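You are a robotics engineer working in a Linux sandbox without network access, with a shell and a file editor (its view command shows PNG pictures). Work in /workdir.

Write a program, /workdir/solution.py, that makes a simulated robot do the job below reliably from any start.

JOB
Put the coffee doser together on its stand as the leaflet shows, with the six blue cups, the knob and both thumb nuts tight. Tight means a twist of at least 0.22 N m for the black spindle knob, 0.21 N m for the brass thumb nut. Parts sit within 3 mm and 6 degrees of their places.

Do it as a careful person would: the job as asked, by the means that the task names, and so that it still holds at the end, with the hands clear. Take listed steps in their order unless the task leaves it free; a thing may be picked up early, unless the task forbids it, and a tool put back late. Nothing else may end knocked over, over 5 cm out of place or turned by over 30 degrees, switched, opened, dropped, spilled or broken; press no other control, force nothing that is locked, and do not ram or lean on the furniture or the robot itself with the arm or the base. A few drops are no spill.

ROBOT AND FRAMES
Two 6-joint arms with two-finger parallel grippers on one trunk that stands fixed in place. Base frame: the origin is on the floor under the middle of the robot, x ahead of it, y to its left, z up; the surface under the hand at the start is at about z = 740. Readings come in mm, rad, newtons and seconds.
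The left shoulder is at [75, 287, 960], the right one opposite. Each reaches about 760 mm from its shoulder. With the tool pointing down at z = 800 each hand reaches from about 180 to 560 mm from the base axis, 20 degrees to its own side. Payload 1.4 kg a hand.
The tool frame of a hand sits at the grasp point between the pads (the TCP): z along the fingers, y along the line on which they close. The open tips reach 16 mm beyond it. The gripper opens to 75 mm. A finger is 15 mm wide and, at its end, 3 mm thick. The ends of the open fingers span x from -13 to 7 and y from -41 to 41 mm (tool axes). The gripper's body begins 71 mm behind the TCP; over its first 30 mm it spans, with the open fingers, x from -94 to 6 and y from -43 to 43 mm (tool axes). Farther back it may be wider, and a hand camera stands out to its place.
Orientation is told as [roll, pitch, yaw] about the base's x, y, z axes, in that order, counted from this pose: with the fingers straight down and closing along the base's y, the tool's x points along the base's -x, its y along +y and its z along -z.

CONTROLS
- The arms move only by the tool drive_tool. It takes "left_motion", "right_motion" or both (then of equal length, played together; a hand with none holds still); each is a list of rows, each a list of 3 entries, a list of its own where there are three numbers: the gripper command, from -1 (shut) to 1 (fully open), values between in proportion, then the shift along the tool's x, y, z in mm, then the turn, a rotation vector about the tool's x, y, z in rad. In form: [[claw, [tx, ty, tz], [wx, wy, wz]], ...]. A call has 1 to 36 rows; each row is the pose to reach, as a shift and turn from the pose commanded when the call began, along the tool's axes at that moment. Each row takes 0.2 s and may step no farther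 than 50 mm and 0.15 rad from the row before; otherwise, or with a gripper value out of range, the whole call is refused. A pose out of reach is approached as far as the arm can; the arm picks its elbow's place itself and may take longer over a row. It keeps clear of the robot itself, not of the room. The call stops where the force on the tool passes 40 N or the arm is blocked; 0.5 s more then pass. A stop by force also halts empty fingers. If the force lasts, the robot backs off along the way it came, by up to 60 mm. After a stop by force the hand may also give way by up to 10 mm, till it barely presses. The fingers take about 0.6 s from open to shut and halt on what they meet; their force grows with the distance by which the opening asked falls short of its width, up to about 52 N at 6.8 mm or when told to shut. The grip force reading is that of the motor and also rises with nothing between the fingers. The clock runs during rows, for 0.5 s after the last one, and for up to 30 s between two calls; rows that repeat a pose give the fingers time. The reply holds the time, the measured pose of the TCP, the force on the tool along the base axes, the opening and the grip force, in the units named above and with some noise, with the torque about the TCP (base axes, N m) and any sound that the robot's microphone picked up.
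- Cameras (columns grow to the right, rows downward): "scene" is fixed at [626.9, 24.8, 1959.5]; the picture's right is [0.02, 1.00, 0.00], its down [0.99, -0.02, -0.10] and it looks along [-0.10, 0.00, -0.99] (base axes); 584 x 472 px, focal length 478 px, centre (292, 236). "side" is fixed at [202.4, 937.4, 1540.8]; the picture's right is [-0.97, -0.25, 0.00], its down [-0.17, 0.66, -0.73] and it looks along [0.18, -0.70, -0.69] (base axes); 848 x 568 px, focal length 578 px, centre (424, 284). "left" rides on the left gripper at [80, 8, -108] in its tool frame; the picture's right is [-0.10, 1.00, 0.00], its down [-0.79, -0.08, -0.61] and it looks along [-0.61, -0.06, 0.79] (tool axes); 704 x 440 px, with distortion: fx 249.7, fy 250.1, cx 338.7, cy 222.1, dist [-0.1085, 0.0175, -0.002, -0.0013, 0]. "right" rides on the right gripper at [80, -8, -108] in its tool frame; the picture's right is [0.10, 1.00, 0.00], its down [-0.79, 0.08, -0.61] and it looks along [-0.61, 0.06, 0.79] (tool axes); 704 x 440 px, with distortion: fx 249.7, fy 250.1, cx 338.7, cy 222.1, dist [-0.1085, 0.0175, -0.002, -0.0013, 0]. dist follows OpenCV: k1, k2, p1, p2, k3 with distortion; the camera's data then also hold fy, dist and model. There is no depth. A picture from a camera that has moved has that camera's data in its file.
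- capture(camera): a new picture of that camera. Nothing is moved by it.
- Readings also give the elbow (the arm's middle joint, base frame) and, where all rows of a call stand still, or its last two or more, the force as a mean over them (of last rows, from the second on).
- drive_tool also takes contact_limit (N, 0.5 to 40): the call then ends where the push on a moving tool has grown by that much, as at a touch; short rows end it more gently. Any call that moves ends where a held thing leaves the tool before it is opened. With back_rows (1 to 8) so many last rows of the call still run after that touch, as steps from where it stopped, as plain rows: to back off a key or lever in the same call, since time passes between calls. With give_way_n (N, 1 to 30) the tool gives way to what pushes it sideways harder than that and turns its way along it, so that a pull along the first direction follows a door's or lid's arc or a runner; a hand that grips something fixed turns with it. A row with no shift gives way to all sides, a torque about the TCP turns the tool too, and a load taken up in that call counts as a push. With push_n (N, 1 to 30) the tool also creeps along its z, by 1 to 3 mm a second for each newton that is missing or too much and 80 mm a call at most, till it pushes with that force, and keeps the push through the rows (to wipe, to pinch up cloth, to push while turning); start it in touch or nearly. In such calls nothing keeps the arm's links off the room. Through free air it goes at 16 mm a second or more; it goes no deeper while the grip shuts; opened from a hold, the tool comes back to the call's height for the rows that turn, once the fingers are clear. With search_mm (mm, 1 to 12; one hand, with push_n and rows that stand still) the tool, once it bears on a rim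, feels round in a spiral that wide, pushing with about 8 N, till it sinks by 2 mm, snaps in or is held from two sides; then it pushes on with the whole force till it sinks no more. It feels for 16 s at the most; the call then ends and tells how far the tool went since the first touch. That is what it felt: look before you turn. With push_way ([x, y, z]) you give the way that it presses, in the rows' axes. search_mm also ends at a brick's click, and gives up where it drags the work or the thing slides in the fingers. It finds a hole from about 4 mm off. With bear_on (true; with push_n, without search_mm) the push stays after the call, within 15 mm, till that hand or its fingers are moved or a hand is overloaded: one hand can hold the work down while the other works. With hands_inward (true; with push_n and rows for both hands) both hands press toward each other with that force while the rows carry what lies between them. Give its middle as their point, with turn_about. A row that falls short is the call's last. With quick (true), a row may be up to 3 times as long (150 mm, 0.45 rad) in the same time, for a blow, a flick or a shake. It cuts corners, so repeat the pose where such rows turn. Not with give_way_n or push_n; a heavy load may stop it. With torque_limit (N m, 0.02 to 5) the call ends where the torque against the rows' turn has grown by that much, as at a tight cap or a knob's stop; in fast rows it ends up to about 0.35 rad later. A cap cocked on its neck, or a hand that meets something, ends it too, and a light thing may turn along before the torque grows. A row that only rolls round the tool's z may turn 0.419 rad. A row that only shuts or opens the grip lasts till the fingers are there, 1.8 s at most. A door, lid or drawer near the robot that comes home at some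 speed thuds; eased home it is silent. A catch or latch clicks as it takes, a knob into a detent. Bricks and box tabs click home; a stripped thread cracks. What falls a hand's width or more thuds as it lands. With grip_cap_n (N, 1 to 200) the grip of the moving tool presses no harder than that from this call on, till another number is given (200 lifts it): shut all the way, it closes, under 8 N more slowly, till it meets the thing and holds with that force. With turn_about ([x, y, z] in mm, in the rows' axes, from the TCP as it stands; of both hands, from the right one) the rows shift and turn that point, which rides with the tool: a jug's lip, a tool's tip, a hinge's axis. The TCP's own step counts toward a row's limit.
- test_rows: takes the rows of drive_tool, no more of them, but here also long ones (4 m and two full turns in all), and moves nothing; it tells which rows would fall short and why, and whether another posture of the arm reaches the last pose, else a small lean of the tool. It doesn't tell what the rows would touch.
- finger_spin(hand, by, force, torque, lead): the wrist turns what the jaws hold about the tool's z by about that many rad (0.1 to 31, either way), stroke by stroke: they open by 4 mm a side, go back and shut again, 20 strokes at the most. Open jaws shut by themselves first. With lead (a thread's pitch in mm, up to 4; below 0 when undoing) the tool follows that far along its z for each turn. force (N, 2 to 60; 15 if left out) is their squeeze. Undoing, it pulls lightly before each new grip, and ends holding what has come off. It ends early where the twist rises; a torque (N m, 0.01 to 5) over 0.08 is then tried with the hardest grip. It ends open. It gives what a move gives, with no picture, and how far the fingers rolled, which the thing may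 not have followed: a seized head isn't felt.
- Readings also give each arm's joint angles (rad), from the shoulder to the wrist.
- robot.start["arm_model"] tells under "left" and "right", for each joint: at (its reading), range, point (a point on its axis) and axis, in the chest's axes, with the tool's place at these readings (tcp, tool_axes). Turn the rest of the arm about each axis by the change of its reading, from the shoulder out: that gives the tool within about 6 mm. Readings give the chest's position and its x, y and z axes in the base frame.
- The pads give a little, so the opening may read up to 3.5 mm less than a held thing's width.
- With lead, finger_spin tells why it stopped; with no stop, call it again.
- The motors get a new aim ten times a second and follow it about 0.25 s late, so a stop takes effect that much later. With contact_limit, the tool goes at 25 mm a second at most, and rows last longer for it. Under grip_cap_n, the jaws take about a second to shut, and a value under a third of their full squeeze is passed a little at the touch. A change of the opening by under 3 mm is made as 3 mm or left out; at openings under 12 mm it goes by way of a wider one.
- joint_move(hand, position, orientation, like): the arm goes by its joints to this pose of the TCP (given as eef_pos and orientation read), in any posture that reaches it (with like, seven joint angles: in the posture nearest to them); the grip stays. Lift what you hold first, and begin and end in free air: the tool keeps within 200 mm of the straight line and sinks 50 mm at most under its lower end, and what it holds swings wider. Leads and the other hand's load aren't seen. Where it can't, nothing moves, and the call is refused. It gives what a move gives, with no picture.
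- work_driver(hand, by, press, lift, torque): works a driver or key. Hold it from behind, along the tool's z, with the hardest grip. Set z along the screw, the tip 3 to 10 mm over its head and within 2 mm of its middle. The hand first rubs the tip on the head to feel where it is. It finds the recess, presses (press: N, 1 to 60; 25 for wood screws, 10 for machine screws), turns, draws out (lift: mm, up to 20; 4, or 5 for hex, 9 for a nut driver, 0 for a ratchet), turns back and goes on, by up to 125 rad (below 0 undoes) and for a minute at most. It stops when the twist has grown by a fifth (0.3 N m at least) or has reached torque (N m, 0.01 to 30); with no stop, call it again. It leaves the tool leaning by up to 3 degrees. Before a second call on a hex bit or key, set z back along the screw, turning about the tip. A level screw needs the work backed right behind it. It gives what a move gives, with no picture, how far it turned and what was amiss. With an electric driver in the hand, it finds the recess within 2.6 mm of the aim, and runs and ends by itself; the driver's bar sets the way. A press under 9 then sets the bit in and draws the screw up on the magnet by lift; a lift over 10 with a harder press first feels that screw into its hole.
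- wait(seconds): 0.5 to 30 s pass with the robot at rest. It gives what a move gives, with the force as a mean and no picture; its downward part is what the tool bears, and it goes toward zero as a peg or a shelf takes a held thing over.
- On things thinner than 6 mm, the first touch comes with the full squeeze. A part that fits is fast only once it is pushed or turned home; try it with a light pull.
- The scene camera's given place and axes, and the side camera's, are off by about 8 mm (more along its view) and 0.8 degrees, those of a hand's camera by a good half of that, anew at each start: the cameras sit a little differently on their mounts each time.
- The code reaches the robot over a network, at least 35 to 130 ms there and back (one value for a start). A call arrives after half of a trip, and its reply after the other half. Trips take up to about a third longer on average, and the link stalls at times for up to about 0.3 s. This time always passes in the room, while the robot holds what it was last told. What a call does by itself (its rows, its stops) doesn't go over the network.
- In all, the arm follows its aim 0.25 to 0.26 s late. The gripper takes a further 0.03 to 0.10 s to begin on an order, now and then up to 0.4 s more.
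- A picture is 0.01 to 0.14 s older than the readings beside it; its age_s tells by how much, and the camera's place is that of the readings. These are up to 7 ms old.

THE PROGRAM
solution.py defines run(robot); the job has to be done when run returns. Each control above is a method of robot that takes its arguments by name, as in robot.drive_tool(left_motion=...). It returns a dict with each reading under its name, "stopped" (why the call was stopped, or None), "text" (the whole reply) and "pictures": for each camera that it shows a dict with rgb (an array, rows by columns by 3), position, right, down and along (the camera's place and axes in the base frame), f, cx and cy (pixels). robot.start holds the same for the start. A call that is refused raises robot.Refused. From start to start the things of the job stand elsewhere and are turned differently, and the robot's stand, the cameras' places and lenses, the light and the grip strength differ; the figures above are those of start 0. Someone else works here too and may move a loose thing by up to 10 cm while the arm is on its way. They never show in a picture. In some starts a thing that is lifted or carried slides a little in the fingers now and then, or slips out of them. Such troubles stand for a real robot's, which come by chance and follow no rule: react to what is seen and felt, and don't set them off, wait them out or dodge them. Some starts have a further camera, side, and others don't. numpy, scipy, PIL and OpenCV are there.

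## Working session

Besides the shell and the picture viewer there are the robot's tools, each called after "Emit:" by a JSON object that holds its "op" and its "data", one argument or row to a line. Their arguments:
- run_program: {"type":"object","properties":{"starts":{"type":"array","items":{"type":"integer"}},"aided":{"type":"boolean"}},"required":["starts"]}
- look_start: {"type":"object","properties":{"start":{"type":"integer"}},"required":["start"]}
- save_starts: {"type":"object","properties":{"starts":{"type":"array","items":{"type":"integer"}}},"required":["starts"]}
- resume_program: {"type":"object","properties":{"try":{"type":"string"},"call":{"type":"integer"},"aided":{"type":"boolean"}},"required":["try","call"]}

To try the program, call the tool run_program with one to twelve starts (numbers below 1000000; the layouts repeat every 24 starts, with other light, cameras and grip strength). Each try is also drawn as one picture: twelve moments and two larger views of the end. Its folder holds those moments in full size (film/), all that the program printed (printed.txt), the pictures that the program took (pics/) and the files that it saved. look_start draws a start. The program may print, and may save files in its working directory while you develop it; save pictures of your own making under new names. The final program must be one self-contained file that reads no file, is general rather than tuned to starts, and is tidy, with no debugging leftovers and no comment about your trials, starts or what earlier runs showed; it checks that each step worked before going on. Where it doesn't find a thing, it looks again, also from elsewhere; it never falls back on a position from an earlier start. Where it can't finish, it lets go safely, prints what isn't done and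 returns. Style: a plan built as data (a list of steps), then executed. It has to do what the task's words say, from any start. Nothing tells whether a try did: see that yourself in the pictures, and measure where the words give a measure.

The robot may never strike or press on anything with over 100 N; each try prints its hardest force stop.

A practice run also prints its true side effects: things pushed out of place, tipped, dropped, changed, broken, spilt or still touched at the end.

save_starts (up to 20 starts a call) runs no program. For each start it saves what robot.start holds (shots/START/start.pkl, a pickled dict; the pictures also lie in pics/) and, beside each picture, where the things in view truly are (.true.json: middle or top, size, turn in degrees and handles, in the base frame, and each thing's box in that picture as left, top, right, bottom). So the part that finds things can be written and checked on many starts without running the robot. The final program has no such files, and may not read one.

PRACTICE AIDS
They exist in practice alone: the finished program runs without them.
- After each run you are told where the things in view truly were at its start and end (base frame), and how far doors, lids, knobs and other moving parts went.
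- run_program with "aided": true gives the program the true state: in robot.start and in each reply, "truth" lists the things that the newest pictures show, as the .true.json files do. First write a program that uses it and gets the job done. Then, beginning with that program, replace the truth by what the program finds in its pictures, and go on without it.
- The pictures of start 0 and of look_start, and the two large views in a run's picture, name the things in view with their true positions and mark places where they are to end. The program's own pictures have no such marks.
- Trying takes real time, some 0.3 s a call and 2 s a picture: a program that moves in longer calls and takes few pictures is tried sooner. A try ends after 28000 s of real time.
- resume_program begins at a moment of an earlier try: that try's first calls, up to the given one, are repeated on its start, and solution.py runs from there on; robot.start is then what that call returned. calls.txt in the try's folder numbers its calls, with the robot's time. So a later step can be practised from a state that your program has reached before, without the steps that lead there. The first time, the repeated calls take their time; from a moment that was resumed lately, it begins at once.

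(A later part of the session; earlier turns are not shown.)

View /workdir/runs/019_start66/film.png

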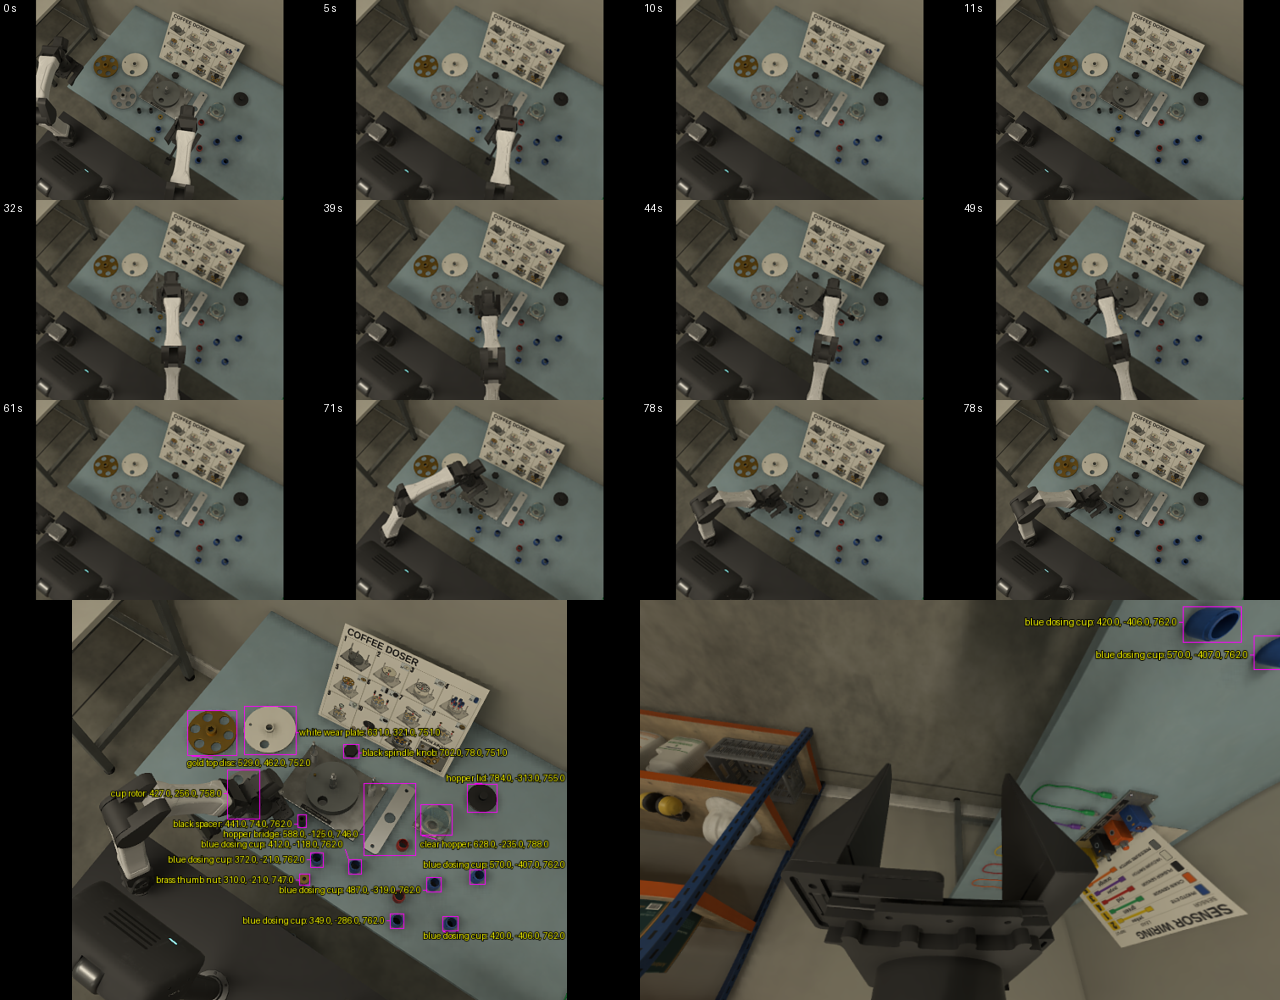

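```bash
cd /workdir && ls && wc -l src/*.py && cat src/a_geometry.py src/b_solids.py src/c_parts.py
```

```text
dev
pics
runs
shots
solution.py
src
start0
tmp
  156 src/a_geometry.py
  137 src/b_solids.py
  120 src/c_parts.py
  306 src/d_vision.py
  188 src/e_arm.py
  130 src/f_bench.py
  139 src/g_planner.py
   50 src/h_skills.py
  105 src/i_handling.py
 1331 total
"""Puts the coffee doser together on its stand.

Parts are found by matching edge and colour models to the pictures.  Each arm is calibrated against the stand with
its own camera.  PLAN lists the leaflet's steps; `run` carries them out one by one and checks each of them.
Lengths are in mm and angles in rad.  A pose is a 4 x 4 matrix; a twist is a shift and a rotation vector.
"""
from collections import namedtuple
from itertools import product

import cv2
import numpy as np
from scipy.spatial import ConvexHull
from scipy.spatial.transform import Rotation

TABLE = 740.0
DEG = np.pi / 180
UP = np.array([0.0, 0.0, 1.0])


# ---------------------------------------------------------------- poses

def norm(v):
    return np.linalg.norm(v, axis=-1)


def unit(v):
    return np.asarray(v, float) / (norm(v)[..., None] + 1e-12)


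def wrap(angle, period=2 * np.pi):
    return (angle + period / 2) % period - period / 2


def shift(x=0.0, y=0.0, z=0.0):
    T = np.tile(np.eye(4), np.broadcast(x, y, z).shape + (1, 1))
    T[..., 0, 3], T[..., 1, 3], T[..., 2, 3] = x, y, z
    return T


def turn(axis, angle):
    """A turn about the x, y or z axis (0, 1 or 2)."""
    T = np.tile(np.eye(4), np.shape(angle) + (1, 1))
    i, j = (axis + 1) % 3, (axis + 2) % 3
    T[..., i, i] = T[..., j, j] = np.cos(angle)
    T[..., j, i] = np.sin(angle)
    T[..., i, j] = -np.sin(angle)
    return T


def upright(x, y, z, yaw=0.0):
    return shift(x, y, z) @ turn(2, yaw)


def frame(position, axes):
    T = shift(*position)
    T[:3, :3] = axes
    return T


def inv(T):
    return np.linalg.inv(T)


def apply(T, points):
    return np.asarray(points, float) @ np.swapaxes(T[..., :3, :3], -1, -2) + T[..., None, :3, 3]


def origin(T):
    return T[..., :3, 3]


def yaw_of(T):
    return np.arctan2(T[..., 1, 0] - T[..., 0, 1], T[..., 0, 0] + T[..., 1, 1])


def tilt_of(T):
    return np.arccos(np.clip(T[..., 2, 2], -1, 1))


def twisted(T, twist):
    """The pose shifted, and turned about its own origin, along the outer axes."""
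    twist = np.asarray(twist, float)
    R = Rotation.from_rotvec(twist[..., 3:].reshape(-1, 3)).as_matrix().reshape(twist.shape[:-1] + (3, 3))
    out = np.tile(np.eye(4), np.broadcast_shapes(T.shape[:-2], twist.shape[:-1]) + (1, 1))
    out[..., :3, :3], out[..., :3, 3] = R @ T[..., :3, :3], origin(T) + twist[..., :3]
    return out


def between(A, B):
    """The twist that takes pose A to pose B."""
    R = B[..., :3, :3] @ np.swapaxes(A[..., :3, :3], -1, -2)
    w = Rotation.from_matrix(R.reshape(-1, 3, 3)).as_rotvec().reshape(R.shape[:-2] + (3,))
    return np.concatenate([origin(B) - origin(A), w], -1)


def spread(*sigmas):
    return np.diag(np.square(np.array(sigmas, float)) + 1e-12)


# ---------------------------------------------------------------- kinematics

SIDE = {'left': 1.0, 'right': -1.0}
DOWN = np.diag([-1.0, 1.0, -1.0, 1.0])
JOINT_LOW = np.array([-2.583, -1.535, 0.30, -1.535, 0.035, -2.059])
JOINT_HIGH = np.array([3.019, 2.059, 3.054, 1.535, 3.106, 2.059])
UPPER_ARM, FOREARM, FOREARM_BEND, WRIST = 264.0, np.hypot(245, 60), np.arctan2(60, 245), 74.0
TOOL = DOWN @ shift(44, 0, 166.3)


def shoulder(side):
    return np.array([60.0, 300.0 * side, 960.0])


def chain(side, q):
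    """The tool's pose, and a point on and the direction of each joint's axis."""
    q, quarter = np.moveaxis(np.asarray(q, float), -1, 0), np.pi / 2
    T1 = shift(*shoulder(side)) @ turn(2, -side * q[0])
    T2 = T1 @ shift(x=20) @ turn(1, q[1])
    T3 = T2 @ shift(z=UPPER_ARM) @ turn(1, q[2] - quarter)
    T4 = T3 @ shift(245, 0, 60) @ turn(1, q[3] - quarter)
    T5 = T4 @ shift(z=-WRIST) @ turn(0, side * (q[4] - quarter))
    T6 = T5 @ turn(2, side * q[5])
    points = np.stack([origin(T) for T in (T1, T2, T3, T4, T5, T6)], -2)
    axes = [-side * T1[..., :3, 2], T2[..., :3, 1], T3[..., :3, 1], T4[..., :3, 1], side * T5[..., :3, 0],
            side * T6[..., :3, 2]]
    return T6 @ TOOL, points, np.stack(axes, -2)


def jacobian(side, q, point):
    _, points, axes = chain(side, q)
    return np.swapaxes(np.concatenate([np.cross(axes, point[..., None, :] - points), axes], -1), -1, -2)


def solve_joints(side, T):
    """Joint angles for a tool pose; where it is too far away, the elbow's angle comes out below its range."""
    T = T @ inv(TOOL)
    x, y, z = np.moveaxis(origin(T) - shoulder(side), -1, 0)
    azimuth = np.arctan2(y, x)
    M = turn(2, -azimuth) @ T
    pitch = np.arctan2(M[..., 0, 2], M[..., 2, 2])
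    r, z = np.hypot(x, y) - 20 + WRIST * np.sin(pitch), z + WRIST * np.cos(pitch)
    c = np.clip((r * r + z * z - UPPER_ARM ** 2 - FOREARM ** 2) / (2 * UPPER_ARM * FOREARM), -1, 1)
    q2 = np.arctan2(r, z) - np.arctan2(FOREARM * np.sqrt(1 - c * c), UPPER_ARM + FOREARM * c)
    q3 = np.arccos(c) + FOREARM_BEND
    q5 = np.pi / 2 - side * np.arcsin(np.clip(M[..., 1, 2], -1, 1))
    q6 = side * np.arctan2(M[..., 1, 0], M[..., 1, 1])
    return np.stack([-side * azimuth, q2, q3, pitch - q2 - q3 + np.pi, q5, q6], -1)


def joint_margin(q):
    return np.minimum(q - JOINT_LOW, JOINT_HIGH - q).min(-1)


def pointing(yaw, lean):
    """The tool's axes when it faces along `yaw` with the fingers leaning outward from straight down."""
    return turn(2, yaw) @ turn(1, -np.asarray(lean, float)) @ DOWN


# ---------------------------------------------------------------- solids

def segment(a, b, step):
    a, b = np.asarray(a, float), np.asarray(b, float)
    n = max(2, int(norm(b - a) / step + 0.37))
    return a + (np.arange(n)[:, None] + 0.5) / n * (b - a), np.tile(unit(b - a), (n, 1))


def ring(radius, n=6, start=0.0):
    a = start + np.arange(n) * 2 * np.pi / n
    return radius * np.c_[np.cos(a), np.sin(a)]


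def box(x0, x1, y0, y1):
    return [(x0, y0), (x1, y0), (x1, y1), (x0, y1)]


def clip_rays(distance, rate, near=0.0, far=1.0):
    """The stretch of each ray that lies behind all of some planes."""
    rate = np.where(np.abs(rate) < 1e-9, 1e-9, rate)
    t = -distance / rate
    return (np.maximum(near, np.where(rate < 0, t, -np.inf).max(1)),
            np.minimum(far, np.where(rate > 0, t, np.inf).min(1)))


class Round:
    """A cylinder or cone along z with through holes.  `show` names the edges that show: bottom, top, sides."""

    def __init__(self, z0, z1, r0, r1=None, at=(0, 0), holes=(), show='bts'):
        self.z0, self.z1, self.r0, self.r1 = z0, z1, r0, r0 if r1 is None else r1
        self.at, self.holes, self.show = np.array(at, float), holes, show
        self.slope = (self.r1 - r0) / (z1 - z0)
        self.reach = norm(self.at) + max(r0, self.r1)

    def radius(self, z):
        return self.r0 + self.slope * (z - self.z0)

    def edges(self, eye, step):
        out = []
        for key, z in (('b', self.z0), ('t', self.z1)):
            if key in self.show:
                u = ring(1, max(12, int(2 * np.pi * self.radius(z) / step + 0.37)))
                out.append((np.c_[self.at + self.radius(z) * u, np.full(len(u), z)], np.c_[-u[:, 1], u[:, 0], 0 * u[:, 0]]))
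        d = eye[:2] - self.at
        k = self.radius(eye[2]) / (norm(d) + 1e-9)
        if 's' in self.show and abs(k) < 1:
            for a in np.arctan2(d[1], d[0]) + np.arccos(k) * np.array([1, -1]):
                u = np.array([np.cos(a), np.sin(a)])
                out.append(segment([*(self.at + self.r0 * u), self.z0], [*(self.at + self.r1 * u), self.z1], step))
        return out + [e for hole in self.holes for e in hole.edges(eye, step)]

    def sideways(self, P):
        return norm(P[..., :2] - self.at) - self.radius(np.clip(P[..., 2], self.z0, self.z1))

    def distance(self, P):
        side, high = self.sideways(P), np.maximum(self.z0 - P[..., 2], P[..., 2] - self.z1)
        return np.hypot(np.maximum(side, 0), np.maximum(high, 0)) + np.minimum(np.maximum(side, high), 0)

    def stretch(self, P, D, near, far, skin):
        r, dr = self.radius(P[:, 2]) - skin, self.slope * D[:, 2]
        p, d = P[:, :2] - self.at, D[:, :2]
        a = np.maximum((d * d).sum(1) - dr * dr, 1e-6)
        b, c = (p * d).sum(1) - r * dr, (p * p).sum(1) - r * r
        root = np.sqrt(np.maximum(b * b - a * c, 0))
        return np.maximum(near, (-b - root) / a), np.minimum(far, (-b + root) / a)

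    def blocks(self, P, D, skin=0.3):
        """Which of the rays from P to P + D pass through the solid."""
        near, far = clip_rays(np.c_[self.z0 - P[:, 2], P[:, 2] - self.z1] + skin, np.c_[-D[:, 2], D[:, 2]])
        near, far = self.stretch(P, D, near, far, skin)
        hit = near < far
        i = np.flatnonzero(hit)
        for hole in self.holes if len(i) else ():
            enters, leaves = (hole.sideways(P[i] + t[i, None] * D[i]) < skin for t in (near, far))
            hit[i[enters & leaves]] = False
        return hit


class Prism(Round):
    """A convex outline, counter-clockwise, raised along z."""

    def __init__(self, z0, z1, corners, holes=(), show='bts'):
        self.z0, self.z1, self.corners, self.holes, self.show = z0, z1, np.array(corners, float), holes, show
        along = unit(np.roll(self.corners, -1, 0) - self.corners)
        self.normals = np.c_[along[:, 1], -along[:, 0]]
        self.offsets = (self.normals * self.corners).sum(1)
        self.reach = norm(self.corners).max()

    def edges(self, eye, step):
        out = []
        for a, b in zip(self.corners, np.roll(self.corners, -1, 0)):
            out += [segment([*a, z], [*b, z], step) for key, z in (('b', self.z0), ('t', self.z1)) if key in self.show]
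            if 's' in self.show:
                out.append(segment([*a, self.z0], [*a, self.z1], step))
        return out + [e for hole in self.holes for e in hole.edges(eye, step)]

    def sideways(self, P):
        return (P[..., :2] @ self.normals.T - self.offsets).max(-1)

    def stretch(self, P, D, near, far, skin):
        return clip_rays(P[:, :2] @ self.normals.T - self.offsets + skin, D[:, :2] @ self.normals.T, near, far)


class Hull:
    """The convex hull of some points."""

    def __init__(self, points):
        hull = ConvexHull(np.array(points, float))
        self.planes, self.facets = hull.equations, hull.points[hull.simplices]

    def blocks(self, P, D, skin=-0.5):
        near, far = clip_rays(P @ self.planes[:, :3].T + self.planes[:, 3] + skin, D @ self.planes[:, :3].T)
        return near < far

    def surface(self, step):
        points = []
        for a, b, c in self.facets:
            n = int(max(norm(b - a), norm(c - a), norm(c - b)) / step * 1.5) + 1
            points += [a + (i * (b - a) + j * (c - a)) / n for i in range(n + 1) for j in range(n + 1 - i)]
        points = np.vstack([self.facets.reshape(-1, 3), points])
        return points[np.unique(np.round(points / step), axis=0, return_index=True)[1]]


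def hidden(solids, P, eye):
    hit = np.zeros(len(P), bool)
    for solid in solids:
        hit |= solid.blocks(P, eye - P)
    return hit


def outline(solids, eye, step):
    """Points on the edges that are seen from `eye`, and the edges' directions there."""
    P, T = (np.vstack(a) for a in zip(*[e for solid in solids for e in solid.edges(eye, step)]))
    seen = ~hidden(solids, P, eye)
    return P[seen], T[seen]


# ---------------------------------------------------------------- the things on the table

# period: the turn after which it looks the same (0 if round).  count: how many there are.
Kind = namedtuple('Kind', 'solids colour period count')
POSTS = [(52.0, 97.0), (52.0, -97.0)]
POCKETS = ring(52.0)

KINDS = {
    'stand': Kind([
        Prism(0, 11.6, box(-94.5, 94.5, -129.6, 129.6)),
        Prism(11.0, 12.0, box(-91.5, -79.5, -49.8, 49.8), show='t'),
        Round(11.6, 45.0, 75.9, holes=[Round(0, 45.0, 13.6, at=(-52.4, 0), show='t')]),
        Round(45.0, 51.7, 3.8, at=(0, 60.0), show='ts'),
        *[Round(11.6, 57.6, 10.8, at=post) for post in POSTS],
        *[Round(57.6, 128.0, 3.9, at=post, show='ts') for post in POSTS]], 'grey', 2 * np.pi, 1),
    'spindle': Kind([
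        Round(45.0, 65.3, 9.6, show='ts'),
        Prism(65.3, 111.2, ring(9.3), show='ts'),
        Round(111.2, 129.2, 4.8, show='ts')], 'grey', np.pi / 3, 0),
    'platform': Kind([Prism(830.0, 895.0, box(-200.0, 162.0, -445.0, 445.0))], 'black', 2 * np.pi, 0),
    'leaflet': Kind([Prism(-210.0, 210.0, [(0, 0), (152.0, 0), (151.0, 265.0), (0, 5.0)])], 'white', 2 * np.pi, 1),
    'plate': Kind([
        Round(0, 9.8, 78.0, holes=[Round(0, 9.8, 13.6, at=(-52.4, 0), show='bt'),
                                   Round(0, 9.8, 4.1, at=(0, 60.0), show='t')]),
        Round(9.8, 22.0, 13.0, holes=[Round(0, 22.0, 9.7, show='t')])], 'white', 2 * np.pi, 1),
    'disc': Kind([
        Round(0, 6.7, 74.0, holes=[Round(0, 6.7, 15.2, at=pocket, show='bt') for pocket in POCKETS]),
        Round(6.7, 24.0, 15.7, holes=[Prism(0, 24.0, ring(9.1), show='t')])], 'gold', np.pi / 3, 1),
    'rotor': Kind([
        Round(0, 7.7, 74.0, holes=[Round(0, 7.7, 15.3, at=pocket, show='bt') for pocket in POCKETS]),
        Round(7.7, 36.0, 18.9, holes=[Prism(0, 36.0, ring(9.2), show='t')])], 'grey', np.pi / 3, 1),
    'bridge': Kind([
        Prism(0, 12.0, [(-109.0, -23.1), (109.0, -23.1), (114.0, -18.1), (114.0, 18.1), (109.0, 23.1), (-109.0, 23.1),
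                        (-114.0, 18.1), (-114.0, -18.1)], show='bt',
              holes=[Round(0, 12.0, 14.9, show='bt'), Round(0, 12.0, 4.4, at=(97.0, 0), show='t'),
                     Round(0, 12.0, 4.4, at=(-97.0, 0), show='t')])], 'grey', np.pi, 1),
    'lid': Kind([
        Round(0, 7.0, 35.0, show='bs'),
        Round(7.0, 10.0, 41.5),
        Round(10.0, 18.3, 6.0, show=''),
        Round(18.3, 31.0, 11.2)], 'black', 0, 1),
    'holder': Kind([
        Prism(0, 3.0, box(-24.0, 24.0, -46.0, 46.0), show='t'),
        Prism(3.0, 19.0, box(-24.5, 24.5, -24.5, 24.5), holes=[Round(0, 19.0, 15.0, show='t')], show='bt')],
        'grey', np.pi, 1),
    'cup': Kind([
        Round(0, 8.0, 14.3, show='bs'),
        Round(8.0, 36.0, 16.4),
        Round(36.0, 44.0, 14.3, holes=[Round(0, 44.0, 11.8, show='t')], show='ts')], 'blue', 0, 6),
    'red cup': Kind([
        Round(0, 8.0, 14.3, show='bs'),
        Round(8.0, 24.0, 16.4),
        Round(24.0, 32.0, 14.3, holes=[Round(0, 32.0, 11.8, show='t')], show='ts')], 'red', 0, 2),
    'knob': Kind([
        Round(0, 8.5, 10.0, show='bs'),
        Round(8.5, 21.5, 19.5)], 'black', 0, 1),
    'nut': Kind([
        Round(0, 5.6, 9.0, show='bs'),
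        Round(5.6, 15.0, 13.8, holes=[Round(0, 15.0, 4.1, show='t')])], 'gold', 0, 2),
    'spacer': Kind([Round(0, 45.0, 10.6, holes=[Round(0, 45.0, 4.2, show='t')])], 'black', 0, 2),
    'hopper': Kind([
        Round(0, 13.0, 13.5, show='bs'),
        Round(13.0, 31.0, 18.6, show='bs'),
        Round(31.0, 63.4, 18.6, 40.2, show='s'),
        Round(63.4, 84.0, 40.2)], 'clear', 0, 1),
}


class Thing:
    """Something on the table.  Its state is fixed, loose, held or placed."""

    def __init__(self, name, pose):
        self.name, self.kind, self.pose = name, KINDS[name], pose
        self.state = 'fixed' if name in ('stand', 'spindle', 'platform', 'leaflet', 'holder') else 'loose'
        self.solids = self.kind.solids
        self.low, self.high = min(s.z0 for s in self.solids), max(s.z1 for s in self.solids)
        self.reach = max(s.reach for s in self.solids)
        self.size = np.hypot(self.reach, (self.high - self.low) / 2)

    def middle(self):
        return apply(self.pose, [[0, 0, (self.low + self.high) / 2]])[0]

    def local(self, points):
        return apply(inv(self.pose), points)

    def distance(self, points):
        P = self.local(points)
        return np.min([solid.distance(P) for solid in self.solids], 0)

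    def hides(self, points, eye):
        to_middle = self.middle() - eye
        near = norm(np.cross(unit(points - eye), to_middle)) < self.size
        hit = np.zeros(len(points), bool)
        if near.any() and self.kind.colour != 'clear':
            hit[near] = hidden(self.solids, self.local(points[near]), self.local([eye])[0])
        return hit


# ---------------------------------------------------------------- the gripper, in its tool frame

# A finger's corners as x, distance from its inner face, and z.
TIP, KNEE, HEEL = (6.37, 1.91, 13.02), (7.23, 6.25, -14.65), (7.88, 20.58, -50.61)
PAD_BACK, PAD_FRONT, BLADE = (4.71, 0, 14.89), (-7.86, 0, 14.4), (-44.28, 0, -39.81)
FINGER = [Hull([TIP, KNEE, PAD_BACK, PAD_FRONT, (-7.9, 2, 13), (7.2, 0, -14.65), (-27.4, 0, -14.65), (-27.4, 5, -14.65)]),
          Hull([KNEE, HEEL, BLADE, (7.2, 0, -14.65), (-27.4, 0, -14.65), (-27.4, 5, -14.65), (-44.3, 10, -39.8)]
               + [(x, y, -71) for x in (7.9, -60) for y in (0, 20.6)])]
BODY = [Hull(list(product((-94, 8), (-45, 45), (-101, -66)))), Hull(list(product((-80, -8), (-36, 36), (-175, -101))))]
CAMERA = np.array([[-0.0972, -0.7869, -0.6094, 80], [0.9953, -0.0771, -0.0592, 8], [-0.0004, -0.6123, 0.7906, -108],
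                   [0, 0, 0, 1]])


def finger_frames(gap):
    return [shift(y=side * gap / 2) @ np.diag([1, side, 1, 1]) for side in (1.0, -1.0)]


def nominal_mount(side):
    T = np.diag([1, side, 1, 1]) @ CAMERA @ np.diag([side, 1, 1, 1])
    return frame(origin(T), Rotation.from_matrix(T[:3, :3]).as_matrix())
```

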